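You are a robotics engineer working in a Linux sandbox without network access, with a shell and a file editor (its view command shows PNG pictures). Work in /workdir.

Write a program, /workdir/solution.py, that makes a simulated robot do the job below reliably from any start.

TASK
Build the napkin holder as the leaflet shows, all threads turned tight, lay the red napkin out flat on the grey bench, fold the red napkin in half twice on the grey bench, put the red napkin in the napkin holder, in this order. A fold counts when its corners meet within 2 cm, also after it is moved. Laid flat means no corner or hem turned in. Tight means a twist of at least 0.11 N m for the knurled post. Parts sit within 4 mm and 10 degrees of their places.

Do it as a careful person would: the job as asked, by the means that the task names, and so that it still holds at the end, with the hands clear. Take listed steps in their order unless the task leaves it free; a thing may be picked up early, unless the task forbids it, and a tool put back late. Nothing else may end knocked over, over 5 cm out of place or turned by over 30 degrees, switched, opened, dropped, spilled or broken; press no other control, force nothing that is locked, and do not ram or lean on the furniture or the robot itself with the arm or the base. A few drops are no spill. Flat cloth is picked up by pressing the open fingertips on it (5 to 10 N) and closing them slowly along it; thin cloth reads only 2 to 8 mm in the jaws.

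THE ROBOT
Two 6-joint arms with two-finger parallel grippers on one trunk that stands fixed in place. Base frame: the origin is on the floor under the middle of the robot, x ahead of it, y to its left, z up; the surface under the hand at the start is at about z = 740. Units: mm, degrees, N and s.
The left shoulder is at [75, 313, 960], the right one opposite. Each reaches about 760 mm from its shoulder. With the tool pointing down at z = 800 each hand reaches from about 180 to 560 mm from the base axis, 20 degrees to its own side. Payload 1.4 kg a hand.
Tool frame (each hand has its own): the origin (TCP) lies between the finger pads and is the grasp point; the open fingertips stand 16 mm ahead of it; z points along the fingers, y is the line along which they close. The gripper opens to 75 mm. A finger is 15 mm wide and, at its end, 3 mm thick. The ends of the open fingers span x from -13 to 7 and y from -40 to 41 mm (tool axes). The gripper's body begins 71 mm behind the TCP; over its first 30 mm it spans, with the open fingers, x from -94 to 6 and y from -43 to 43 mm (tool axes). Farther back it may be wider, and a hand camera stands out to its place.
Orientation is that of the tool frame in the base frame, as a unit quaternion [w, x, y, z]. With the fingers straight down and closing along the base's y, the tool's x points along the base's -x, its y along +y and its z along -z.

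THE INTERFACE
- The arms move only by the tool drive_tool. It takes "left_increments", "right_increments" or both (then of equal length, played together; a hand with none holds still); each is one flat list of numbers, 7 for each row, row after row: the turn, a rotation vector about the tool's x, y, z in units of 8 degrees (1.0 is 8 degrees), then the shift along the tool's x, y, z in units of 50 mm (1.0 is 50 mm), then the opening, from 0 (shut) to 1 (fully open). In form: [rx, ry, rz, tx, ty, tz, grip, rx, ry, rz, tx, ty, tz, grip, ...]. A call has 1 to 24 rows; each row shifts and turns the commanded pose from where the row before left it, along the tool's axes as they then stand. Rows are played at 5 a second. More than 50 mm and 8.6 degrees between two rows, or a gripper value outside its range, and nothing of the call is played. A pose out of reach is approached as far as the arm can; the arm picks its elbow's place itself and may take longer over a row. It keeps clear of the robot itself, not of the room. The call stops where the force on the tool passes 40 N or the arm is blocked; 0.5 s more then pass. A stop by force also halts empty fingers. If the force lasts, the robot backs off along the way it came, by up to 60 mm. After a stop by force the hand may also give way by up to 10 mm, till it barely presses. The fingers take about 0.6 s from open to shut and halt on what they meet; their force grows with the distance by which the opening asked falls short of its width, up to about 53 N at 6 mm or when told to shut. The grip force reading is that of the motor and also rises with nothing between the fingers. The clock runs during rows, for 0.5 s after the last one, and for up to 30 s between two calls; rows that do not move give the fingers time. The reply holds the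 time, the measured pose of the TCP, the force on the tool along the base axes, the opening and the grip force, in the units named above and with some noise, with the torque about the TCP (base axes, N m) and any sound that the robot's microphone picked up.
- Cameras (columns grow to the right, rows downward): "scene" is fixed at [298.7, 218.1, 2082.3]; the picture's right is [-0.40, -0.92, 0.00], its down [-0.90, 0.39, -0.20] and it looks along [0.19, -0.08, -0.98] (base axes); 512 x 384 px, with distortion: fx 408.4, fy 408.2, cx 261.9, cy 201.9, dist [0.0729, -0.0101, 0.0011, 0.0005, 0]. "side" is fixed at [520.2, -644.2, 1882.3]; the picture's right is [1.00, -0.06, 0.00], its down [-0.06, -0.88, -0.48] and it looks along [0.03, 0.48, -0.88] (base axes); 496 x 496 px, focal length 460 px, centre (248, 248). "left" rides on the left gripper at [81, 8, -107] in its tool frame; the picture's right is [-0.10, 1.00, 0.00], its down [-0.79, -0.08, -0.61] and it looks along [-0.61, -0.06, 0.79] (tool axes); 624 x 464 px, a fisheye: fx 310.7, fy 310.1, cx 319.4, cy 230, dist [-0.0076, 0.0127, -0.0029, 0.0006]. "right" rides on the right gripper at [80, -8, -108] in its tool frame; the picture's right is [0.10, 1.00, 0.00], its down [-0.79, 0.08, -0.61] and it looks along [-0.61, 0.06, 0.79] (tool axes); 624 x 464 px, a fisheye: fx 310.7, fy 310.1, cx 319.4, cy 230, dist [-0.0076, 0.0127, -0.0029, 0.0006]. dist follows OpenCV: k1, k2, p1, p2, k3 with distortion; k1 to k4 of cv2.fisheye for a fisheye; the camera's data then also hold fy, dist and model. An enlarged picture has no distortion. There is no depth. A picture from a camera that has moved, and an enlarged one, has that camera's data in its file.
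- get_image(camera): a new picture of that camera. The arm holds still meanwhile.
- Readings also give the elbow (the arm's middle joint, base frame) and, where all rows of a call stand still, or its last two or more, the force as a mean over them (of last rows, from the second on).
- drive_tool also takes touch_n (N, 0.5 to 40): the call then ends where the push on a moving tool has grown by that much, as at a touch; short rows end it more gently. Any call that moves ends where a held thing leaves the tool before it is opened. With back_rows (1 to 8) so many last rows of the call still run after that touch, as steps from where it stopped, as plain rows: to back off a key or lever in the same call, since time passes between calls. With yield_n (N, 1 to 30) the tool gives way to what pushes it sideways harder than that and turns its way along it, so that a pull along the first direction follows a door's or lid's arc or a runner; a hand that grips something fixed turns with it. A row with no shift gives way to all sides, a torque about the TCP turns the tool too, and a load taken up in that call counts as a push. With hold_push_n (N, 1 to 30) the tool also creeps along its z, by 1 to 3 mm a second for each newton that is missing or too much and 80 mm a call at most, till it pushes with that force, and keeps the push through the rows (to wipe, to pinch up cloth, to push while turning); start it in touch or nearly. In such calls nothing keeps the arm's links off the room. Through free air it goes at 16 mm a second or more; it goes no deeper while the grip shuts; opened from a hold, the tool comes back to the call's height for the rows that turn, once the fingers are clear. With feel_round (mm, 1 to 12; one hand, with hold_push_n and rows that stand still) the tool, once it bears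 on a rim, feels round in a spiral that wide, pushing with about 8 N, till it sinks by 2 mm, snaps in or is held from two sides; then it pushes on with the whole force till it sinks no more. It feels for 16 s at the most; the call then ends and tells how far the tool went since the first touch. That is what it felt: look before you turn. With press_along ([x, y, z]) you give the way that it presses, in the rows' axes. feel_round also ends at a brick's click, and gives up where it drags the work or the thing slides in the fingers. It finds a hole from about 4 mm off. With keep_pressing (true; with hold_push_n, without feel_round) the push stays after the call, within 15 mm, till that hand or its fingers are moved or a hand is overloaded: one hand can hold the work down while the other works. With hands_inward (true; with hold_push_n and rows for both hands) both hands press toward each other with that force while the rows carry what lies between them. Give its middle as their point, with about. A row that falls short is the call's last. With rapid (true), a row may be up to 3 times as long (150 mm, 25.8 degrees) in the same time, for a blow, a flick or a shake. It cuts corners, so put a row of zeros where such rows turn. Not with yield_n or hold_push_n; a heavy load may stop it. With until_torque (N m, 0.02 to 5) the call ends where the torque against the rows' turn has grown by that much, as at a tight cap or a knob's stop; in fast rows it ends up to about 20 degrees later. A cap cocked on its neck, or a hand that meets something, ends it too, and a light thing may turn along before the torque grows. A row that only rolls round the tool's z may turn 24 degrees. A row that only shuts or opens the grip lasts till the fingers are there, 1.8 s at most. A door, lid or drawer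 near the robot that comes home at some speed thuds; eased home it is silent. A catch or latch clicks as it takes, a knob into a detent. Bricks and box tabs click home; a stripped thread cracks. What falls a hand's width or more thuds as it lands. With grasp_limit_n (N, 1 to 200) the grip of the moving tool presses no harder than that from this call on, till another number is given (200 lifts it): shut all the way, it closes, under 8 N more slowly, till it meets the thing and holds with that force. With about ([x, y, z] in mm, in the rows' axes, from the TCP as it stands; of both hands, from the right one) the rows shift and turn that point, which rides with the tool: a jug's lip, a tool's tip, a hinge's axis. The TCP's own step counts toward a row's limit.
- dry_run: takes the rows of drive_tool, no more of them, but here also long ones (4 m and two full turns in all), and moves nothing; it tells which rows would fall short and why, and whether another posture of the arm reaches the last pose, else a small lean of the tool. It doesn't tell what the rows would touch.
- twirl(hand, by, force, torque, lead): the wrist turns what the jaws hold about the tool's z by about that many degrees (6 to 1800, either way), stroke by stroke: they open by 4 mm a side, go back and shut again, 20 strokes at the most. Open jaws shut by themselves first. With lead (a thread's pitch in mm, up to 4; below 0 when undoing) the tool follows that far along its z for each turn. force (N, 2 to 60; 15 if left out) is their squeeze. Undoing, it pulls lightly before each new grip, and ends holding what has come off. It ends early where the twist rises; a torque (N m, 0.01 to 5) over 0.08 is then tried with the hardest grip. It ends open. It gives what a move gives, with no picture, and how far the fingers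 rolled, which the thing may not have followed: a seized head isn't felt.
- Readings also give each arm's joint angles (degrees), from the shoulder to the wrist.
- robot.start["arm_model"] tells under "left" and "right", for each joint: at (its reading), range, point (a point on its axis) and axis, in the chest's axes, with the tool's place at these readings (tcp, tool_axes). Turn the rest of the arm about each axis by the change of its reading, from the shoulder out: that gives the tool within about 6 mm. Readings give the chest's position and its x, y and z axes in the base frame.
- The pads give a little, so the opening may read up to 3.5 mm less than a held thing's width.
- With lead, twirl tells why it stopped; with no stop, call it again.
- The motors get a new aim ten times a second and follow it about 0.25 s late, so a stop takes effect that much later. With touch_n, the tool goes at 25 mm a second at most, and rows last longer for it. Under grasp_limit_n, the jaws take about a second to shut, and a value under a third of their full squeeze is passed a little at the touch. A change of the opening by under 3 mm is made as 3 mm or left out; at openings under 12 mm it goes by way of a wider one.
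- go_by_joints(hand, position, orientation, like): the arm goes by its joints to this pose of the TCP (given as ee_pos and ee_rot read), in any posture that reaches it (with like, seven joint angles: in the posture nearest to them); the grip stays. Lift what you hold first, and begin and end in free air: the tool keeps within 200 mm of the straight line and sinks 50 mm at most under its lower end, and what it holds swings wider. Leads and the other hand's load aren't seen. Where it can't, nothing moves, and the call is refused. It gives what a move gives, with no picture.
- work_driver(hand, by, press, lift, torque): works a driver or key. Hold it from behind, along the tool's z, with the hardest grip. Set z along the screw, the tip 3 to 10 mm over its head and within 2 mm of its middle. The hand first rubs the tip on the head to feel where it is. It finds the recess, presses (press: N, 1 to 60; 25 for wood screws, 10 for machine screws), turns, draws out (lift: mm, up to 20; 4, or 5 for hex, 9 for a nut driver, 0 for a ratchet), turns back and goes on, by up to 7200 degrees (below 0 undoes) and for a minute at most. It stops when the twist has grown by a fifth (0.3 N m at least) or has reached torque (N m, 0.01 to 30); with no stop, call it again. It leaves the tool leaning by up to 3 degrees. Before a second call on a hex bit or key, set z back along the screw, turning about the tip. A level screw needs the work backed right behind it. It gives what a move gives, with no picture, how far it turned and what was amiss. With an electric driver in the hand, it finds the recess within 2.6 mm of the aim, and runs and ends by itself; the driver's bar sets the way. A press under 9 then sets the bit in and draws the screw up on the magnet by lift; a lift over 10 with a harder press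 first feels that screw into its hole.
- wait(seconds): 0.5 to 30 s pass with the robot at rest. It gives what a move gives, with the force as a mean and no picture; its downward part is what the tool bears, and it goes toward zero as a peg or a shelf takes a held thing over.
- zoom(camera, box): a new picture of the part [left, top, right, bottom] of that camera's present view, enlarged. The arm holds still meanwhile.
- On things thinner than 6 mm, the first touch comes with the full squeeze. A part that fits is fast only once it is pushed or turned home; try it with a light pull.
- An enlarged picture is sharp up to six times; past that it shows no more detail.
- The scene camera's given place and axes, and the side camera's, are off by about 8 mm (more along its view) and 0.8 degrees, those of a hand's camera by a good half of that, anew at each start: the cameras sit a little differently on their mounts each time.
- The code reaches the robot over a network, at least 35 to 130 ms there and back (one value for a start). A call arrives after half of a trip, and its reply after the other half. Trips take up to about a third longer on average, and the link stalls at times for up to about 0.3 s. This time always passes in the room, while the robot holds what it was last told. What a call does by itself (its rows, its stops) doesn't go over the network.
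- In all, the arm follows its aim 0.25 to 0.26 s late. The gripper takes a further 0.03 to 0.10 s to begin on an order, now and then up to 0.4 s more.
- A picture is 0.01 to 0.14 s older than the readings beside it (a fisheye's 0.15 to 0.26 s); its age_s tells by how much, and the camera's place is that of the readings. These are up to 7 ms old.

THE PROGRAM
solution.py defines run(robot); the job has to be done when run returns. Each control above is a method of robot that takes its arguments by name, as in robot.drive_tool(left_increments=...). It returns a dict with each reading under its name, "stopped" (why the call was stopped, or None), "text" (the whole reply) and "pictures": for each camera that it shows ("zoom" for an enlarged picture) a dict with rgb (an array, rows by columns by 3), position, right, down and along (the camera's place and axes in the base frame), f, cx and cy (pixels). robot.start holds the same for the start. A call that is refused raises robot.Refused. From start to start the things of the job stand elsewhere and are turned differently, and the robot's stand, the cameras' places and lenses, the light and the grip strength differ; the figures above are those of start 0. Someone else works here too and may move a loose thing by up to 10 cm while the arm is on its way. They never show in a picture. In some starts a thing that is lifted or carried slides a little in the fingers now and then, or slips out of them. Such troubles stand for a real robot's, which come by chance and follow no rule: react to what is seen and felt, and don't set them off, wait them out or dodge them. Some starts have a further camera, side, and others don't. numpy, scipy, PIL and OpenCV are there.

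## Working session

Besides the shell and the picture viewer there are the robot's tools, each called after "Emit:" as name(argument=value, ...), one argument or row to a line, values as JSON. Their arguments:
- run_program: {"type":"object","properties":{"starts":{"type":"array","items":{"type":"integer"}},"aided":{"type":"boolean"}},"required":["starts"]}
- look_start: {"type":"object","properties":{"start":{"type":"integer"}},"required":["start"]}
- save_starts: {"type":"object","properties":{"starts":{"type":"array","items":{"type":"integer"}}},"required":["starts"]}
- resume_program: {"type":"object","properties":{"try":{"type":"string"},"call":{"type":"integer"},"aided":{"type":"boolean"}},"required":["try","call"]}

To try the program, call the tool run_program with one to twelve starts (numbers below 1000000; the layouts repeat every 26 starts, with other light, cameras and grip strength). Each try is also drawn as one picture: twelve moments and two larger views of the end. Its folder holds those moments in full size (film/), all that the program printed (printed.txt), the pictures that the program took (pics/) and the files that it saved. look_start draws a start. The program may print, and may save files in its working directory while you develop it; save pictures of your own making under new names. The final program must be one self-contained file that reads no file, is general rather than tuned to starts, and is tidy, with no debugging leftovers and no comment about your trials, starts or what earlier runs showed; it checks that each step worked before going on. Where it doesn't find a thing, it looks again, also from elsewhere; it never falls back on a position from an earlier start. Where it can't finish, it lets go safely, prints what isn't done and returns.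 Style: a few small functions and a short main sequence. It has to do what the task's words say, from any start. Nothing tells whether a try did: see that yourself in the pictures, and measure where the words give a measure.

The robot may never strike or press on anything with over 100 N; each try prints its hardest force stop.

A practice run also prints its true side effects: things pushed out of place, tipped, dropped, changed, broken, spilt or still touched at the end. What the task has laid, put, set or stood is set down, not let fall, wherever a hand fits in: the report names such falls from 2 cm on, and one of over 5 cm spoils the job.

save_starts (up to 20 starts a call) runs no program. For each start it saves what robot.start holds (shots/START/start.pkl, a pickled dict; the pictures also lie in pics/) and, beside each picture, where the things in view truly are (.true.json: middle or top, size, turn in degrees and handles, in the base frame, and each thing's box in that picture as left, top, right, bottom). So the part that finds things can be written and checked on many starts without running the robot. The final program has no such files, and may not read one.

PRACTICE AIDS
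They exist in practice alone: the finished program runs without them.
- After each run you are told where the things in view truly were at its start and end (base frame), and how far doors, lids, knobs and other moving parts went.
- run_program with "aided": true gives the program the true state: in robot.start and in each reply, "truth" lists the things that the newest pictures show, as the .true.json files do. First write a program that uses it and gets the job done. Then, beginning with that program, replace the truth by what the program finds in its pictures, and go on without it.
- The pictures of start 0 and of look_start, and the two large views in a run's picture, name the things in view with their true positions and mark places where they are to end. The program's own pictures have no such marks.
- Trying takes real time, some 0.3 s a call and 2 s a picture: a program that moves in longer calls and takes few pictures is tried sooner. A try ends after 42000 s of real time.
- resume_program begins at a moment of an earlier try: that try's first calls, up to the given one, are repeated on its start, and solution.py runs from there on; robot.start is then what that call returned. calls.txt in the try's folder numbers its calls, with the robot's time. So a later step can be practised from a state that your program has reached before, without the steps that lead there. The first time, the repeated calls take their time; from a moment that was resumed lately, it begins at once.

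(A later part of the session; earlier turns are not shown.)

```bash
cd /workdir; cat src/b_robot.py
```

```text
# ---------------------------------------------------------------- moving the arms

JAW_SPAN = 75.0
JOINT_STIFFNESS = np.array([1.2, 1.2, 1.2, 0.3, 0.2, 0.2])  # N m per degree
FLEX = 0.35  # mm per N by which the arm bends beyond its motors


class Hand:
    """One arm. Poses are true ones: the motors' readings corrected by `offsets` and `base`."""

    def __init__(self, rig, name, side):
        self.rig, self.name, self.side = rig, name, side
        self.offsets, self.base = np.zeros(6), np.zeros(3)
        self.update(rig.robot.start)
        self.command = self.read.copy()
        self.opening = self.width
        self.mount = inv(self.read) @ View(rig.robot.start["pictures"][name]).pose
        self.part = self.grip = self.grasp = None

    def update(self, reply):
        w, x, y, z = reply[self.name + "_ee_rot"]
        self.read = pose(reply[self.name + "_ee_pos"], Rotation.from_quat([x, y, z, w]).as_matrix())
        self.width = reply[self.name + "_grip_width"]
        self.force = np.array(reply.get(self.name + "_mean force", reply[self.name + "_wrist_force"]))

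    def true(self, read):
        q = inverse(self.side, read)
        return moved(forward(self.side, q + self.offsets) @ inv(forward(self.side, q)) @ read, self.base)

    def motors(self, tool):
        """What the motors read at one or many true poses."""
        q = self.joints(tool)
        return forward(self.side, q) @ inv(forward(self.side, q + self.offsets)) @ moved(tool, -self.base)

    def joints(self, tools):
        """Motor angles for one or many true poses."""
        tools = np.array(tools)
        tools[..., :3, 3] -= self.base
        return inverse(self.side, tools) - self.offsets

    def slack(self, tools):
        return joint_slack(self.joints(tools))

    @property
    def pose(self):
        return self.true(self.read)

    @property
    def aim(self):
        return self.true(self.command)

    def line(self, goal, step=45.0, start=None):
        """Poses along the straight way to the goal."""
        start = self.aim if start is None else start
        length, angle = apart(start, goal)
        count = int(max(1, np.ceil(length / step), np.ceil(angle / 7.5)))
        return [blend(start, goal, (i + 1) / count) for i in range(count)]

    def arc(self, goal, start=None):
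        """Poses along the way on which all joints turn evenly."""
        start = self.aim if start is None else start
        q0, q1 = self.joints(start), self.joints(goal)
        count = max(2, int(np.abs(q1 - q0).max() / 7))
        while True:
            path = [moved(forward(self.side, q + self.offsets), self.base) for q in np.linspace(q0, q1, count + 1)]
            steps = np.array([apart(a, b) for a, b in zip(path, path[1:])]).max(0) / [45, 7.5]
            if steps.max() <= 1:
                return path[1:]
            count = max(count + 1, int(count * steps.max()))

    def rows(self, path):
        """Turn (pose, opening) pairs into increments, and advance the commanded pose."""
        out = []
        for goal, opening in path:
            if self.slack(goal) < -8:
                raise Mishap(f"the {self.name} hand cannot reach {at(goal).round()}")
            command = self.motors(goal)
            step = untwist(inv(self.command) @ command)
            out += [*(step[3:] / 8), *(step[:3] / 50), np.clip(opening / JAW_SPAN, 0, 1)]
            self.command, self.opening = command, opening
        return [float(v) for v in out]

    def follow(self, poses, opening=None, **options):
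        opening = self.opening if opening is None else opening
        return self.rig.drive({self: [(p, opening) for p in poses]}, **options)

    def go(self, goal, step=45.0, opening=None, **options):
        return self.follow(self.line(goal, step), opening, **options)

    def nudge(self, by, step=45.0, **options):
        return self.go(moved(self.aim, by), step, **options)

    def jaws(self, opening, **options):
        """Set the opening and give the fingers time."""
        self.follow([self.aim] * 2, opening, **options)
        return self.width

    def settle(self, goal, within=1.0, tries=5):
        return self.rig.settle({self: goal}, within, tries)

    def corrected(self, goal, gain=0.8, most=18.0):
        """The aim that should bring the soft joints from where they rest to the goal."""
        q = self.joints(self.aim) + gain * (self.joints(goal) - self.joints(self.pose))
        aim = moved(forward(self.side, q + self.offsets), self.base) if joint_slack(q) > 0 else goal
        return aim if apart(aim, goal)[0] < most else goal

    def pushing(self, tool, force, point=(0, 0, 0)):
        """The aim that makes the soft joints bear on something at this pose with a force at a point of the tool."""
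        q = self.joints(tool) + self.offsets
        ways = [carry(forward(self.side, q + 0.01 * e) - forward(self.side, q), point) for e in np.eye(6)]
        torques = np.array(ways) @ force / np.radians(0.01) / 1000
        return moved(forward(self.side, q + torques / JOINT_STIFFNESS), self.base)

    def picture(self):
        return self.mounted(self.rig.picture(self.name))

    def mounted(self, view):
        view.hand, view.tool, view.width = self, self.pose, self.width
        view.pose = view.tool @ self.mount
        return view


class Rig:
    """The robot with both hands and its cameras."""

    def __init__(self, robot):
        self.robot = robot
        self.left, self.right = Hand(self, "left", 1), Hand(self, "right", -1)
        self.hands = (self.left, self.right)
        self.scene_pose = View(robot.start["pictures"]["scene"]).pose
        self.heard = ""

    def other(self, hand):
        return self.left if hand is self.right else self.right

    def update(self, reply):
        for hand in self.hands:
            hand.update(reply)
            if hand.part is not None:
                hand.part.pose = hand.pose @ hand.grasp
        self.reply = reply
        self.heard += reply.get("heard") or ""
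        return reply

    def drive(self, paths, **options):
        """Play (pose, opening) pairs for one or both hands; returns why they were cut short, if they were."""
        count = max(len(path) for path in paths.values())
        paths = {hand: [(hand.aim, None)] + path + path[-1:] * (count - len(path)) for hand, path in paths.items()}
        longest = np.array([47.0, 8.1]) * (3 if options.get("rapid") else 1)
        cuts = np.max([[np.ceil(apart(a, b) / longest + 1e-6).max() for (a, _), (b, _) in zip(path, path[1:])] for path in paths.values()], 0)
        paths = {hand: [(blend(a, b, (i + 1) / n), opening) for (a, _), (b, opening), n in zip(path, path[1:], cuts) for i in range(int(n))]
                 for hand, path in paths.items()}
        for first in range(0, int(cuts.sum()), 24):
            rows = {hand.name + "_increments": hand.rows(path[first:first + 24]) for hand, path in paths.items()}
            reply = self.update(self.robot.drive_tool(**rows, **options))
            short = [hand for hand in paths if hand.name + " hand out of reach" in reply["text"]]
            for hand in paths if reply["stopped"] else short:
                hand.command = hand.read.copy()
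            if reply["stopped"] or short:
                return reply["stopped"] or "out of reach"
        return None

    def settle(self, goals, within=1.0, tries=5):
        """Correct the aims till the hands rest at their goals."""
        for _ in range(tries):
            off = {hand: goal for hand, goal in goals.items()
                   if np.any(np.array(apart(hand.pose, goal)) > [within, 0.5 * within])}
            if not off:
                break
            self.drive({hand: [(p, hand.opening) for p in hand.line(hand.corrected(goal))] for hand, goal in off.items()})

    def picture(self, camera):
        return View(self.robot.get_image(camera=camera)["pictures"][camera])

    def overview(self):
        view = self.picture("scene")
        view.pose = self.scene_pose
        return view

    def zoom(self, view, points, least=80):
        """An enlarged picture of the part of a view that holds the points."""
        pixels = np.clip(view.project(points), 0, view.size)
        half = np.maximum(np.ptp(pixels, axis=0) / 2 + 6, least / 2 * view.size / view.size.max())
        half = np.minimum(half, view.size / 2)
        middle = np.clip((pixels.min(0) + pixels.max(0)) / 2, half, view.size - half)
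        corners = [int(round(v)) for v in np.r_[middle - half, middle + half]]
        camera = view.hand.name if view.hand else "scene"
        near = View(self.robot.zoom(camera=camera, box=corners)["pictures"]["zoom"])
        near.pose, near.hand, near.tool, near.width = view.pose, view.hand, view.tool, view.width
        return near
```

```bash
cd /workdir; cat dev/devtail.py; for s in 0 2 3 5 6 9 19 24; do echo "== $s"; grep -v "hold \[" runs/059_start$s/log.txt | cut -c1-190 | tail -n 45; done | head -230
```

```text
import pickle as _pk, time as _tm
np.set_printoptions(precision=1, suppress=True, linewidth=170)
class _Log:
    """dev wrapper: records every call"""
    def __init__(s, robot):
        s._r = robot; s.start = robot.start; s.Refused = robot.Refused; s.n = 0; s.last = robot.start; s.truth = robot.start.get('truth', [])
        s.f = open('calls.pkl', 'wb'); _pk.dump(('start', {}, robot.start), s.f); s.t0 = _tm.time()
    def __getattr__(s, name):
        def call(**k):
            r = getattr(s._r, name)(**k); s.n += 1; s.last = r
            if 'truth' in r: s.truth = r['truth']
            _pk.dump((name, k, r), s.f); s.f.flush()
            if r.get('stopped'): print('   [%d stopped] %s' % (s.n, r['stopped'][:150]))
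            for key in r:
                if 'sound' in key or 'heard' in key: print('   [%d %s] %s' % (s.n, key, r[key]))
            return r
        return call
def things(rig, name):
    return [t for t in rig.robot.truth if t['name'] == name]
class _P(_pk.Pickler):
    def persistent_id(s, o):
        if isinstance(o, _Log): return 'robot'
        if isinstance(o, type) and globals().get(o.__name__) is o: return 'G:' + o.__name__
    def reducer_override(s, o):
        if globals().get(type(o).__name__) is type(o) and not isinstance(o, _Log):
            d = dict(o.__dict__)
            if isinstance(o, View): d['tones'] = {}
            return (object.__new__, (type(o),), d)
        return NotImplemented
def checkpoint(room, name, extra=None):
    n = room.rig.robot.n
    with open(f'ck_{n}.pkl', 'wb') as f: _P(f).dump((room, extra, n))
    print(f'[checkpoint {name}: call {n}]')
def restore(robot, run, n):
    class U(_pk.Unpickler):
        def persistent_load(s, i): return robot if i == 'robot' else globals()[i[2:]]
    room, extra, robot.n = U(open(f'/workdir/runs/{run}/ck_{n}.pkl', 'rb')).load()
    return room, extra
def keep(view, name):
    cv2.imwrite(name + '.png', view.rgb[..., ::-1])
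    d = {k: v for k, v in view.__dict__.items() if k not in ('tones', 'hand')}; d['hand'] = view.hand.name if view.hand else None
    _pk.dump(d, open(name + '.pk', 'wb'))
import os as _os
def start_no(): return int(_os.getcwd().split('start')[-1].split('_')[0])
def surveyed(robot):
    """dev: survey with cache per start number"""
    path = f'/workdir/cache/{start_no()}.pkl'
    room = Room(robot); rig = room.rig
    if _os.path.exists(path):
        d = _pk.load(open(path, 'rb'))
        room.bench, room.holder, room.board, rig.scene_pose = d['room']
        for h in rig.hands: h.offsets, h.base, h.mount = d[h.name]
        for h in rig.hands: h.follow(h.arc(rest_pose(h)) + [rest_pose(h)])
    else:
        survey(room)
        _pk.dump({'room': (room.bench, room.holder, room.board, rig.scene_pose), **{h.name: (h.offsets, h.base, h.mount) for h in rig.hands}}, open(path, 'wb'))
    robot.get_image(camera='scene')
    t = [t for t in robot.truth if t['name'] == 'napkin holder' and 'centre' in t]
    b = [t for t in robot.truth if t['name'] == 'rail board']
    room.off = np.zeros(3)
    if t: room.off[:2] = (at(room.holder) - t[0]['centre'])[:2] if not b else ((at(room.holder) - t[0]['centre'] + at(room.board) - b[0]['centre']) / 2)[:2]
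    return room
def true_corners(room):
    room.rig.robot.get_image(camera='scene')
    n = things(room.rig, 'red napkin')[0]
    return np.array(n['own_corners']) + room.off, n['lies_open']
def see(room, name=None, low=(180, -330), high=(760, 400)):
    rig = room.rig; v = rig.overview()
    if not hasattr(room, 'grey'):
        P = Plan(v, 740, (0, -900), (1000, 600), 10.0); room.grey = np.median(P.logs[P.seen & within(P.points, room.bench, BENCH_SIZE / 2)], 0)
    z = rig.zoom(v, box((low[0], high[0]), (low[1], high[1]), (740,)))
    z.truth = [t for t in rig.robot.truth if t['name'] == 'red napkin']; z.grey = room.grey; z.off = room.off
    if name: keep(z, name)
    return Cloth(room, z)
def clock(room, what):
    print(f'{what}: sim {room.rig.reply["time"]:.0f} real {_tm.time() - room.rig.robot.t0:.0f} call {room.rig.robot.n}')
import traceback as _tb, builtins as _bi
_logf = open('log.txt', 'w')
def print(*a, **k):
    _bi.print(*a, file=_logf, flush=True)
def say(*a):
    print(*a); _bi.print(*a)
def guard(f):
    def run(robot):
        try: f(_Log(robot))
        except Exception as e:
            print(_tb.format_exc()); say('EXC', repr(e)[:150], [f'{x.name}:{x.lineno}' for x in _tb.extract_tb(e.__traceback__)[-4:]])
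    return run
def lane(room):
    h = carry(room.holder, HOLDER[0].points)[:, 1].max(); b = carry(room.board, BOARD[0].points)[:, 1].min()
    return carry(room.bench, (-BENCH_SIZE[0] / 2, 0, 0))[0], (h + b) / 2
_tn = [0]
def trace(sights, name):
    sights = sights if isinstance(sights, list) else [sights]
    for v in {id(s.view): s.view for s in sights}.values():
        im = v.rgb.copy()
        for s in sights:
            if s.view is not v: continue
            for u in v.pixels(s.contour(4.0)[0]): cv2.circle(im, tuple(int(a * 16) for a in u), 14, (255, 0, 255), -1, cv2.LINE_AA, 4)
            if len(s.rays):
                for u, o in zip(v.pixels(s.rays), np.abs(s.misses()) < 2.5 * s.noise): cv2.circle(im, tuple(int(a * 16) for a in u), 14, (0, 255, 0) if o else (255, 0, 0), -1, cv2.LINE_AA, 4)
        cv2.putText(im, f'{_tn[0]} {name}', (4, v.size[1] - 8), 0, 0.7, (255, 255, 0), 2)
        cv2.imwrite(f't{_tn[0]:03d}.jpg', im[..., ::-1]); print(f'   t{_tn[0]} {name}'); _tn[0] += 1
def truth_of(room, part):
    name = {'post': 'knurled post', 'rail': 'wire rail'}.get(part.kind.name, part.kind.name)
    c = [t for t in things(room.rig, name) if 'centre' in t]
    if not c: return 'no truth'
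    t = min(c, key=lambda t: norm(t['centre'] - part.middle))
    return f"err {part.middle - t['centre'] - getattr(room, 'off', 0)} tilt {np.degrees(np.arccos(part.pose[2, 2])):.0f}/{t['tilt']}"
def truth_at(room, part, seat):
    name = {'post': 'knurled post', 'rail': 'wire rail'}.get(part.kind.name, part.kind.name)
    c = [t for t in things(room.rig, name) if 'centre' in t]; H = [t for t in things(room.rig, 'napkin holder') if 'centre' in t]
    if not c or not H: return 'no truth'
    t = min(c, key=lambda t: norm(t['centre'] - part.middle)); H = flat_pose(*H[0]['centre'][:2], H[0]['yaw'])
    S = min(H @ part.seat @ part.kind.turns, key=lambda s: apart(s, seat)[1])
    return f"E {carry(inv(seat), part.middle) - carry(inv(S), t['centre'])} tilt {np.degrees(np.arccos((inv(seat) @ part.pose)[2, 2])):.0f}/{t['tilt']}"
== 0
r0 open 0.23 share 0.23: sim 8 real 8 call 8
   plan 40 [('left', [499.0, 219.0], 85, [10, 26, 28]), ('right', [478.0, 87.0], -95, [30, 36, 52])] [644. 110. 742.]
   pinched [2.5, 3.0]
   lift None [2.5, 3.0]
   stretch 123 346 [2. 3. 1. 2. 4. 4. 4. 4. 4. 3. 4. 3. 5. 8.] 2.5 3.0
   pull None
   down None [2.5, 3.0]
[checkpoint r1: call 45]
r1 open 0.5 share 0.53: sim 71 real 373 call 45
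   plan 33 [('left', [477.0, 227.0], -75, [0, 23, 22]), ('right', [597.0, -55.0], -153, [30, 34, 50])] [644. 110. 742.]
   seen left [-2 -2] 0.99532527 0.7776768410852714
   pinched [1.7, 3.0]
   lift None [1.7, 3.0]
   stretch 320 346 [ 6. 12.] 1.7 3.0
   pull None
   down None [1.7, 3.0]
[checkpoint r2: call 71]
r2 open 0.69 share 0.73: sim 128 real 641 call 71
   plan 9 [('left', [410.0, 199.0], -173, [0, 23, 35])] [644. 110. 742.]
   seen left [-1  1] 0.9784858 0.75640869140625
   pinched [2.3]
   lift None [2.3]
   pull None
   down None [2.3]
[checkpoint r3: call 91]
r3 open 0.35 share 0.36: sim 166 real 798 call 91
   plan 32 [('left', [664.0, 132.0], 163, [40, 50, 52]), ('right', [377.0, 60.0], -163, [20, 30, 40])] [644. 110. 742.]
   seen right [4 0] 0.8295257 0.8651123046875
   pinched [3.0, 2.5]
   lift None [3.0, 2.3]
   stretch 300 334 [ 4. 11. 16.] 3.0 2.3
   pull None
   down None [3.0, 2.3]
[checkpoint r4: call 119]
r4 open 0.85 share 0.90: sim 221 real 1023 call 119
   plan 8 [('left', [386.0, 279.0], -88, [0, 50, 0]), ('right', [406.0, -74.0], -88, [0, 66, 0])] [311. 110. 742.]
   seen left [-2  0] 0.99549866 0.7481689453125
   seen right [-4  0] 0.9446369 0.77996826171875
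   pinched [2.3, 2.3]
   lift None [2.5, 2.3]
   pull None
   down None [2.3, 2.3]
[checkpoint r5: call 142]
r5 open 0.96 share 1.01: sim 271 real 1172 call 142
0.23 r2 0.5 r2 0.69 r1 0.35 r2 0.85 N2 0.96 FLAT
== 2
[checkpoint r0: call 8]
r0 open 0.24 share 0.25: sim 8 real 8 call 8
   plan 29 [('left', [358.0, 217.0], 82, [0, 20, 25]), ('right', [486.0, 67.0], -106, [30, 30, 49])] [654. 110. 742.]
   seen left [-3  2] 0.90523076 0.77471923828125
   pinched [2.3, 1.8]
   lift None [2.3, 1.8]
   stretch 211 335 [ 0.  2.  1.  3.  2.  2.  1.  6. 12.] 2.3 1.8
   pull None
   down None [2.3, 1.8]
[checkpoint r1: call 41]
r1 open 0.8 share 0.85: sim 67 real 270 call 41
   plan 8 [('left', [384.0, 265.0], -90, [0, 50, 0]), ('right', [427.0, -86.0], -80, [0, 64, 0])] [321. 110. 742.]
   seen left [-4  1] 0.9929063 0.75042724609375
   seen right [0 1] 0.98710084 0.78570556640625
   [53 stopped] stopped in row 4 (left hand): the held thing left the tool; the commanded pose is now the measured one
a pinch did not take
[checkpoint r2: call 59]
r2 open 0.82 share 0.86: sim 98 real 355 call 59
   plan 14 [('left', [372.0, 265.0], -89, [0, 20, 20]), ('right', [419.0, -91.0], -82, [20, 28, 35])] [654. 110. 742.]
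   seen left [-4  2] 0.9955433 0.7607421875
   seen right [0 4] 0.9548103 0.82757568359375
a pinch did not take
[checkpoint r3: call 76]
r3 open 0.82 share 0.86: sim 132 real 467 call 76
   plan 8 [('left', [359.0, 263.0], -88, [0, 50, 0]), ('right', [420.0, -83.0], -83, [0, 66, 0])] [321. 110. 742.]
   seen left [-3  1] 0.99299973 0.7596435546875
   seen right [1 1] 0.9801917 0.7825927734375
   pinched [1.8, 1.8]
   lift None [1.8, 1.8]
   pull None
   down None [1.8, 1.8]
[checkpoint r4: call 101]
r4 open 0.91 share 0.96: sim 179 real 665 call 101
   plan 8 [('left', [335.0, 286.0], -93, [0, 50, 0]), ('right', [288.0, -62.0], -95, [0, 66, 0])] [321. 110. 742.]
   seen left [-3  2] 0.89345235 0.77166748046875
   seen right [1 3] 0.95571315 0.78900146484375
   pinched [1.8, 1.8]
   lift None [1.8, 1.8]
   pull None
   down None [1.8, 1.8]
[checkpoint r5: call 125]
r5 open 0.88 share 0.93: sim 225 real 871 call 125
0.24 r2 0.8 N2 [a pinch did not take] 0.82 r2 [a pinch did not take] 0.82 N2 0.91 N2 0.88
== 3
[checkpoint r0: call 8]
r0 open 0.24 share 0.25: sim 7 real 7 call 8
   plan 26 [('left', [395.0, 85.0], 71, [0, 22, 35]), ('right', [510.0, -83.0], -61, [10, 28, 43])] [664.  40. 742.]
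   seen left [-2 -1] 0.88626057 0.7960205078125
   pinched [2.0, 2.0]
   lift None [2.0, 1.7]
   stretch 202 335 [ 5.  1.  0.  1.  1.  3.  2.  3. 11.] 2.0 1.7
   pull None
   down None [2.0, 1.7]
[checkpoint r1: call 41]
r1 open 0.84 share 0.88: sim 63 real 277 call 41
   plan 8 [('left', [399.0, 208.0], -89, [0, 52, 0]), ('right', [417.0, -143.0], -86, [0, 64, 0])] [331.  40. 742.]
   seen left [-2  0] 0.99521303 0.769287109375
   seen right [ 0 -1] 0.9818634 0.7657470703125
   [50 stopped] stopped in row 5 (left hand): the held thing left the tool; the commanded pose is now the measured one
   pinched [1.4, 2.0]
   lift None [1.4, 2.0]
   pull None
   down None [1.4, 2.0]
[checkpoint r2: call 64]
r2 open 0.98 share 1.03: sim 107 real 430 call 64
0.24 r2 0.84 N2 0.98 FLAT
== 5
[checkpoint r0: call 8]
r0 open 0.26 share 0.27: sim 7 real 7 call 8
   plan 47 [('left', [425.0, 156.0], 70, [10, 25, 39]), ('right', [527.0, -8.0], -180, [20, 32, 57])] [694.  40. 742.]
   seen left [-3 -2] 0.90217423 0.82305908203125
   pinched [1.8, 2.0]
   lift None [1.8, 2.0]
   stretch 206 324 [ 3.  3.  2.  2.  1.  3.  3. 11.] 1.8 2.0
   pull None
   down None [1.8, 2.0]
[checkpoint r1: call 39]
r1 open 0.85 share 0.89: sim 62 real 226 call 39
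   plan 10 [('left', [429.0, 211.0], -93, [0, 60, 0]), ('right', [425.0, -143.0], 92, [0, 65, 0])] [371.  40. 742.]
   seen left [-3 -1] 0.99463344 0.785400390625
   seen right [-3 -4] 0.9908108 0.77899169921875
a pinch did not take
[checkpoint r2: call 56]
r2 open 0.88 share 0.91: sim 95 real 348 call 56
   plan 10 [('left', [422.0, 209.0], -93, [0, 60, 0]), ('right', [418.0, -144.0], 85, [0, 65, 0])] [371.  40. 742.]
   seen left [-3 -1] 0.9950108 0.78118896484375
   seen right [-3 -3] 0.9748456 0.776611328125
a pinch did not take
[checkpoint r3: call 73]
r3 open 0.87 share 0.91: sim 129 real 456 call 73
   plan 10 [('left', [412.0, 208.0], -92, [0, 60, 0]), ('right', [406.0, -146.0], 84, [0, 65, 0])] [371.  40. 742.]
   seen left [-3 -1] 0.99515766 0.7764892578125
   seen right [-4 -4] 0.9742613 0.78173828125
   pinched [1.2, 2.0]
   lift None [1.2, 2.0]
   pull None
   down None [1.2, 2.0]
[checkpoint r4: call 97]
r4 open 0.96 share 1.02: sim 176 real 644 call 97
0.26 r2 0.85 N2 [a pinch did not take] 0.88 N2 [a pinch did not take] 0.87 N2 0.96 FLAT
== 6
[checkpoint r0: call 8]
r0 open 0.24 share 0.24: sim 7 real 7 call 8
   plan 31 [('left', [285.0, 163.0], 133, [10, 26, 20]), ('right', [478.0, 31.0], -37, [0, 25, 20])] [584.  -0. 742.]
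   seen left [-2 -1] 0.89492697 0.85821533203125
   pinched [0.8, 2.4]
   [21 stopped] stopped in row 3 (left hand): the held thing left the tool; the commanded pose is now the measured one
   lift stopped in row 3 (left hand): the held thing left the tool; the commanded pose is now the measured one [0.6, 2.2]
   stretch 231 346 [-1.  3.  4.  3.  3.  2.  2.  2.] 0.6 2.2
   pull None
   down None [0.6, 2.2]
[checkpoint r1: call 40]
r1 open 0.27 share 0.27: sim 64 real 307 call 40
   plan 36 [('left', [365.0, -66.0], -170, [20, 31, 27]), ('right', [616.0, -109.0], -133, [30, 40, 48])] [584.  -0. 742.]
   seen left [1 1] 0.85081136 0.83917236328125
a pinch did not take
[checkpoint r2: call 56]
r2 open 0.29 share 0.29: sim 105 real 487 call 56
   plan 37 [('left', [357.0, -50.0], -171, [20, 30, 28]), ('right', [595.0, -74.0], -129, [30, 41, 48])] [584.  -0. 742.]
   seen left [7 2] 0.86223376 0.84423828125
   pinched [1.8, 1.8]
   lift None [1.8, 1.7]
   stretch 246 346 [2. 2. 1. 1. 2. 2. 2.] 1.8 1.7
   pull None
   down None [1.8, 1.8]
[checkpoint r3: call 86]
r3 open 0.52 share 0.54: sim 155 real 692 call 86
   plan 32 [('left', [610.0, 182.0], 151, [30, 42, 49]), ('right', [375.0, 18.0], -148, [0, 25, 20])] [584.  -0. 742.]
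   seen right [0 0] 0.96598417 0.8392333984375
   pinched [1.8, 1.5]
   lift None [1.8, 1.5]
   stretch 286 306 [10. 22.] 1.8 1.5
   pull None
   down None [1.8, 1.5]
[checkpoint r4: call 109]
r4 open 0.65 share 0.67: sim 208 real 924 call 109
   plan 42 [('left', [315.0, -115.0], 173, [10, 27, 22]), ('right', [586.0, -154.0], -93, [30, 36, 50])] [584.  -0. 742.]
   seen left [0 3] 0.95694876 0.81597900390625
a pinch did not take
[checkpoint r5: call 125]
r5 open 0.63 share 0.66: sim 250 real 1057 call 125
0.24 r2 0.27 r2 [a pinch did not take] 0.29 r2 0.52 r2 0.65 r2 [a pinch did not take] 0.63
== 9
[checkpoint r0: call 8]
r0 open 0.3 share 0.31: sim 7 real 6 call 8
   plan 22 [('left', [257.0, 147.0], 79, [10, 25, 22]), ('right', [314.0, -29.0], -75, [20, 26, 29])] [584.  20. 742.]
   seen left [-2 -1] 0.89282644 0.81219482421875
   pinched [2.5, 1.7]
   lift None [2.2, 1.7]
   stretch 178 264 [ 1. -1.  0.  1.  0.  9.] 2.2 1.7
   pull None
   down None [2.2, 1.7]
[checkpoint r1: call 38]
r1 open 0.74 share 0.76: sim 58 real 203 call 38
   plan 22 [('left', [318.0, 167.0], 88, [0, 25, 20]), ('right', [342.0, -132.0], -85, [0, 23, 20])] [584.  20. 742.]
   seen left [0 1] 0.9885874 0.78680419921875
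   pinched [0.8, 1.4]
   [49 stopped] stopped in row 3 (left hand): the held thing left the tool; the commanded pose is now the measured one
   lift stopped in row 3 (left hand): the held thing left the tool; the commanded pose is now the measured one [0.6, 1.4]
   stretch 300 346 [0. 1. 3.] 0.6 1.4
   pull None
   down None [0.6, 1.4]
[checkpoint r2: call 64]
r2 open 0.33 share 0.34: sim 104 real 398 call 64
   plan 28 [('left', [272.0, -51.0], 144, [0, 28, 20]), ('right', [597.0, -148.0], -167, [20, 33, 34])] [584.  20. 742.]
   seen left [2 0] 0.94859624 0.84246826171875
   pinched [1.7, 2.0]
   lift None [1.7, 1.7]
   pull None
   down None [1.7, 1.7]
[checkpoint r3: call 88]
r3 open 0.58 share 0.61: sim 152 real 643 call 88
   plan 29 [('left', [352.0, -10.0], 143, [0, 28, 20]), ('right', [606.0, -169.0], 178, [20, 32, 34])] [584.  20. 742.]
   seen left [0 1] 0.98150164 0.8446044921875
   [98 stopped] stopped in row 4 (left hand): the held thing left the tool; the commanded pose is now the measured one
a pinch did not take
[checkpoint r4: call 104]
r4 open 0.58 share 0.60: sim 183 real 752 call 104
   plan 28 [('left', [347.0, -17.0], 146, [0, 28, 20]), ('right', [608.0, -164.0], -179, [20, 32, 35])] [584.  20. 742.]
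   seen left [0 1] 0.97848374 0.83502197265625
   pinched [1.7, 2.0]
   lift None [1.7, 2.0]
   stretch 310 333 [ 5. 14.] 1.7 2.0
```

```bash
cd /workdir; cat dev/rows.sh dev/vc.py dev/m.sh; bash dev/rows.sh 059 320 "6 9 24" r0@ r1@ r2@ r3@ r4@ r5@; ls /tmp/*.png | head
```

```text
#!/bin/bash
# rows.sh RUN size "starts" names... : one row per start
python3 - "$@" <<'PY'
import sys,os; sys.path.insert(0,'/workdir/dev')
from vc import *
run,size,starts,names=sys.argv[1],int(sys.argv[2]),sys.argv[3].split(),sys.argv[4:]
rows=[]
for s in starts:
    row=[]
    for n in names:
        r=f'{run}_start{s}'; tile=np.zeros((size,size,3),np.uint8)
        if os.path.exists(f'/workdir/runs/{r}/{n.rstrip("@")}.png'):
            if n.endswith('@'):
                c=cl(r,n[:-1]); im=drawcloth(c,c.tc,1,28); n+=' %.2f'%c.open
            else: im=np.array(Image.open(f'/workdir/runs/{r}/{n}.png').convert('RGB'))
            k=size/max(*im.shape[:2],430*('@' in n)); im=cv2.resize(im,None,fx=k,fy=k,interpolation=cv2.INTER_AREA)[:size,:size]; tile[:im.shape[0],:im.shape[1]]=im
            cv2.putText(tile,f'{s} {n}',(2,size-5),0,.45,(255,255,0),1)
        row.append(tile)
    rows.append(np.hstack(row))
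save('/workdir/a.png',np.vstack(rows))
PY
from util import *
def cl(run,name):
    v=kept(run,name); low,high=v.on_level(box((0,v.size[0]-1),(0,v.size[1]-1),(0,))[:,:2],742).min(0)[:2],v.on_level(box((0,v.size[0]-1),(0,v.size[1]-1),(0,))[:,:2],742).max(0)[:2]
    c=Cloth(Plan(v,742,np.maximum(low,(120,-800)),np.minimum(high,(900,600)),1.0),v.grey); c.tc=(np.array(v.truth[0]['own_corners'])+v.off)[:,:2] if v.truth else []; c.open=v.truth[0]['lies_open'] if v.truth else 0
    c.marks=getattr(v,'marks',[])
    return c
def drawcloth(c,extra=(),scale=1.0,pad=40):
    im=c.plan.rgb.copy(); P=lambda p: tuple(int(round(v)) for v in c.plan.cells(p)[::-1])
    for p in c.outline[::3]: im[P(p)[::-1]]=(255,255,0)
    for t in c.tips:
        cv2.circle(im,P(t.place),2,(0,0,255),-1)
        if t.true>0.05: cv2.putText(im,'%d'%(t.true*100),P(t.place-14*unit(t.ways.sum(0))+[4,-10]),0,.5,(0,0,160),2)
    for i,p in enumerate(extra): cv2.circle(im,P(p),4,(0,255,0),1); cv2.putText(im,str(i),P(p),0,.5,(0,255,255),1)
    for a,b in getattr(c,'marks',[]): cv2.line(im,P(a),P(b),(255,255,255),2)
    u=c.plan.cells(c.outline); a=np.maximum(u.min(0)-pad,0).astype(int); b=(u.max(0)+pad).astype(int)
    return cv2.resize(im[a[0]:b[0],a[1]:b[1]],None,fx=scale,fy=scale,interpolation=cv2.INTER_CUBIC)
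#!/bin/bash
# m.sh RUN cols size names... : montage with equal tile height; name@ = plan view of cloth
python3 - "$@" <<'PY'
import sys,os; sys.path.insert(0,'/workdir/dev')
from vc import *
run,cols,size=sys.argv[1],int(sys.argv[2]),int(sys.argv[3]); ims=[];lab=[]
for n in sys.argv[4:]:
    if '_start' in n: run=n; continue
    if not os.path.exists(f'/workdir/runs/{run}/{n.rstrip("@")}.png'): continue
    if n.endswith('@'):
        c=cl(run,n[:-1]); im=drawcloth(c,c.tc,1,30); n+=' %.2f'%c.open
    else: im=np.array(Image.open(f'/workdir/runs/{run}/{n}.png').convert('RGB'))
    k=size/max(im.shape[:2]); ims.append(cv2.resize(im,None,fx=k,fy=k,interpolation=cv2.INTER_AREA)); lab.append(run.split('start')[1]+' '+n)
mont(ims or [np.zeros((9,9,3),np.uint8)],'/workdir/a.png',cols,1,lab or [''])
PYls: cannot access '/tmp/*.png': No such file or directory
```

View /workdir/a.png

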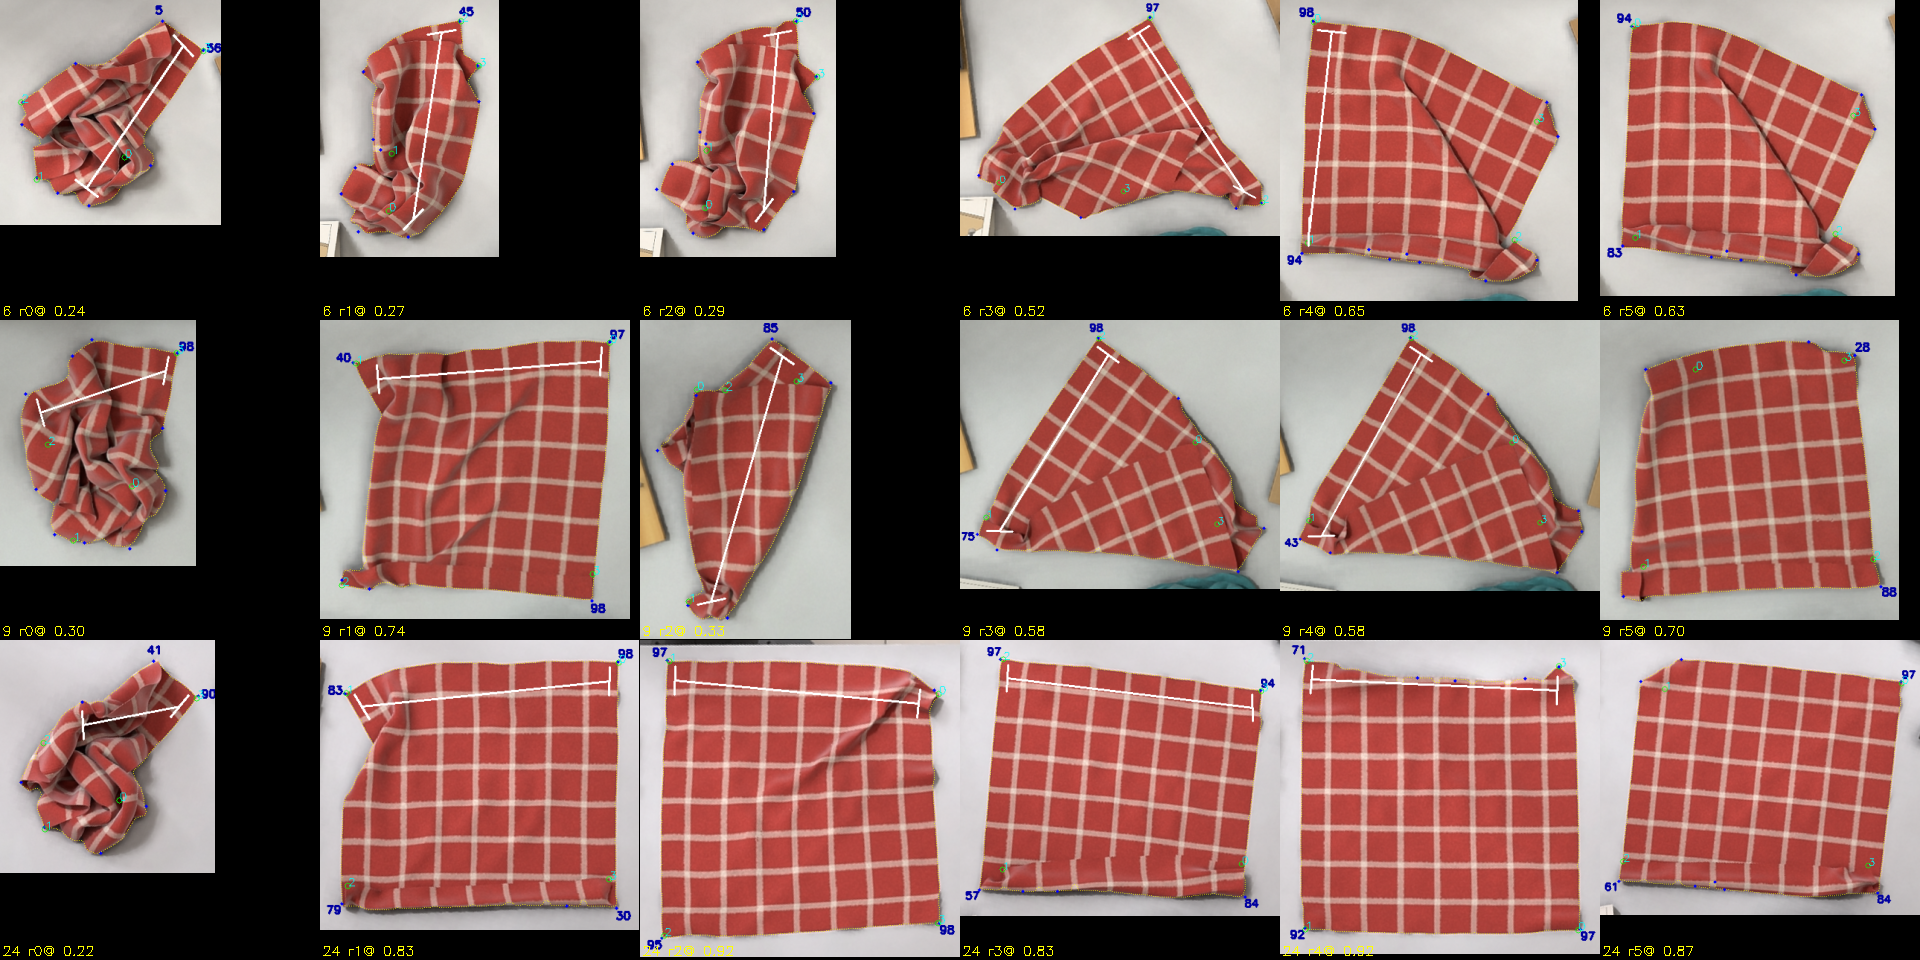

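```bash
cd /workdir; cat dev/util.py | head -70; cat > dev/pinches.py <<'E'
from util import *
import sys,glob
run=sys.argv[1]
for d in sorted(glob.glob(f'/workdir/runs/{run}_start*'),key=lambda d:int(d.split('start')[1])):
    r=os.path.basename(d); C=calls(r); ck=sorted(glob.glob(d+'/ck_*.pkl'))[0]
    room=loadck(r,int(ck.split('_')[-1][:-4]))[0]
    for i,(n,k,rep) in enumerate(C):
        if n!='drive_tool': continue
        for h in room.rig.hands:
            rows=np.array(k.get(h.name+'_increments',[])).reshape(-1,7)
            if len(rows)>=6 and rows[0,6]>0.3 and rows[-1,6]==0:
                out=[]
                for j in (i-2,i-1,i,i+1):
                    h.update(C[j][2]); P=h.pose; y=P[:3,1]*np.sign(P[0,1]+1e-9); tip=carry(P,FINGERTIPS)
                    out.append((np.degrees(np.arcsin(y[2])),tip[2],h.width,h.force[2],tip@y*np.array(1),np.degrees(np.arcsin(P[2,0]))))
                o=np.array(out)
                print(r[9:].rjust(2),str(i).rjust(3),h.name[0],'at',tip[:2].round(),'yaw %4.0f lean %3.0f'%(heading(y),o[0,5]),'far-up',o[:3,0].round(1),'z',(o[:3,1]-740).round(1),'Fz',o[:3,3].round(0),'dy %.1f %.1f'%(o[1,4]-o[0,4],o[2,4]-o[1,4]) if 0 else '','w',o[2:,2], 'STOP' if rep['stopped'] and h.name in rep['stopped'] else '')
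E
python3 dev/pinches.py 059
```

```text
import json,pickle,sys
sys.path.insert(0,'/workdir/dev')
from lib import *
from PIL import Image
from mont import mont
np.set_printoptions(precision=2,suppress=True,linewidth=170)
def loadpic(path):
    d=json.load(open(path.replace('.png','.json'))); d['rgb']=np.array(Image.open(path).convert('RGB')); return View(d)
def calls(run):
    f=open(f'/workdir/runs/{run}/calls.pkl','rb'); out=[]
    while True:
        try: out.append(pickle.load(f))
        except EOFError: return out
def save(p,rgb): Image.fromarray(rgb).save(p)
def shot(i): return pickle.load(open(f'/workdir/shots/{i}/start.pkl','rb'))
def truth(i): return json.load(open(f'/workdir/shots/{i}/pics/000_scene.true.json'))['things']
def readpose(r,h):
    w,x,y,z=r[h+'_ee_rot']; return pose(r[h+'_ee_pos'],Rotation.from_quat([x,y,z,w]).as_matrix())
def draw(sights,scale=1,crop=False):
    v=sights[0].view; im=cv2.resize(v.rgb,None,fx=scale,fy=scale,interpolation=cv2.INTER_CUBIC); U=[]
    for s in sights:
        p=s.contour(4.0)[0]; U.append(v.pixels(p))
        for u in v.pixels(p): cv2.circle(im,tuple(int(a*16) for a in (u+.5)*scale-.5),12,(255,0,255),-1,cv2.LINE_AA,4)
        if hasattr(s,'rays'):
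            ok=np.abs(s.misses())<2.5*s.noise
            for u,o in zip(v.pixels(s.rays),ok): cv2.circle(im,tuple(int(a*16) for a in (u+.5)*scale-.5),12,(0,255,0) if o else (255,0,0),-1,cv2.LINE_AA,4)
    if crop and len(np.concatenate(U)):
        U=np.concatenate(U)*scale; a=np.maximum(U.min(0)-25,0).astype(int); b=(U.max(0)+25).astype(int); im=im[a[1]:b[1],a[0]:b[0]]
    return im
def handviews(run):
    """(hand, view, last reading) for each hand picture"""
    out=[];last=None
    for n,a,r in calls(run):
        if 'left_ee_pos' in r: last=r
        if n=='get_image' and a['camera'] in('left','right'): out.append((a['camera'],View(r['pictures'][a['camera']]),last))
    return out
def sildist(solids,T,rays):
    d=[(rays@s.placed(T).outline()[2].T).max(1) for s in solids if s.look]
    return np.min(d,0)
def refine_shape(P,sigma,groups,iters=3):
    """groups: list of (unknowns,[(sight,shapefn)]); joint GN with Schur complement"""
    P0=P.copy();P=P.copy()
    for it in range(iters):
        A=np.diag(1/sigma**2);b=(P-P0)/sigma**2;keep=[];allr=[]
        for us,ss in groups:
            def f(P): return np.concatenate([sildist(fn(P),s.relation(),s.rays)*s.view.focal[0]/s.noise for s,fn in ss])
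            r=f(P);allr.append(r);w=1/(1+(r/2)**2)**2
            Jp=np.array([(f(P+0.02*e)-r)/0.02 for e in np.eye(len(P))]);Ju=[]
            for u in us:
                for k in range(6):
                    u.step[k]+=.005;Ju.append((f(P)-r)/.005);u.step[k]-=.005
            Ju=np.array(Ju);st=np.concatenate([u.step for u in us])
            C=np.linalg.inv((Ju*w)@Ju.T+np.eye(len(st)));B=(Jp*w)@Ju.T;g=(Ju*w)@r+st
            A+=(Jp*w)@Jp.T-B@C@B.T;b+=(Jp*w)@r-B@C@g;keep.append((us,C,B,g))
        dP=-np.linalg.solve(A,b);P+=dP
        for us,C,B,g in keep:
            for u,d in zip(us,(-C@(g+B.T@dP)).reshape(-1,6)): u.step+=d
        print('med',np.median(np.abs(np.concatenate(allr))),P)
    return P
def kept(run,name):
    v=object.__new__(View); v.__dict__=pickle.load(open(f'/workdir/runs/{run}/{name}.pk','rb')); v.tones={}; return v
def loadck(run,n):
    import lib
    class U(pickle.Unpickler):
        def persistent_load(s,i): return None if i=='robot' else getattr(lib,i[2:])
    return U(open(f'/workdir/runs/{run}/ck_{n}.pkl','rb')).load()[:2]
def drawcloth(c,extra=(),scale=1.0,pad=40):
    im=c.plan.rgb.copy(); P=lambda p: tuple(int(round(v)) for v in c.plan.cells(p)[::-1])
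    for p in c.outline[::3]: im[P(p)[::-1]]=(255,255,0)
    for t in c.tips():Traceback (most recent call last):
  File "/workdir/dev/pinches.py", line 5, in <module>
    r=os.path.basename(d); C=calls(r); ck=sorted(glob.glob(d+'/ck_*.pkl'))[0]
      ^^
NameError: name 'os' is not defined. Did you forget to import 'os'?
```

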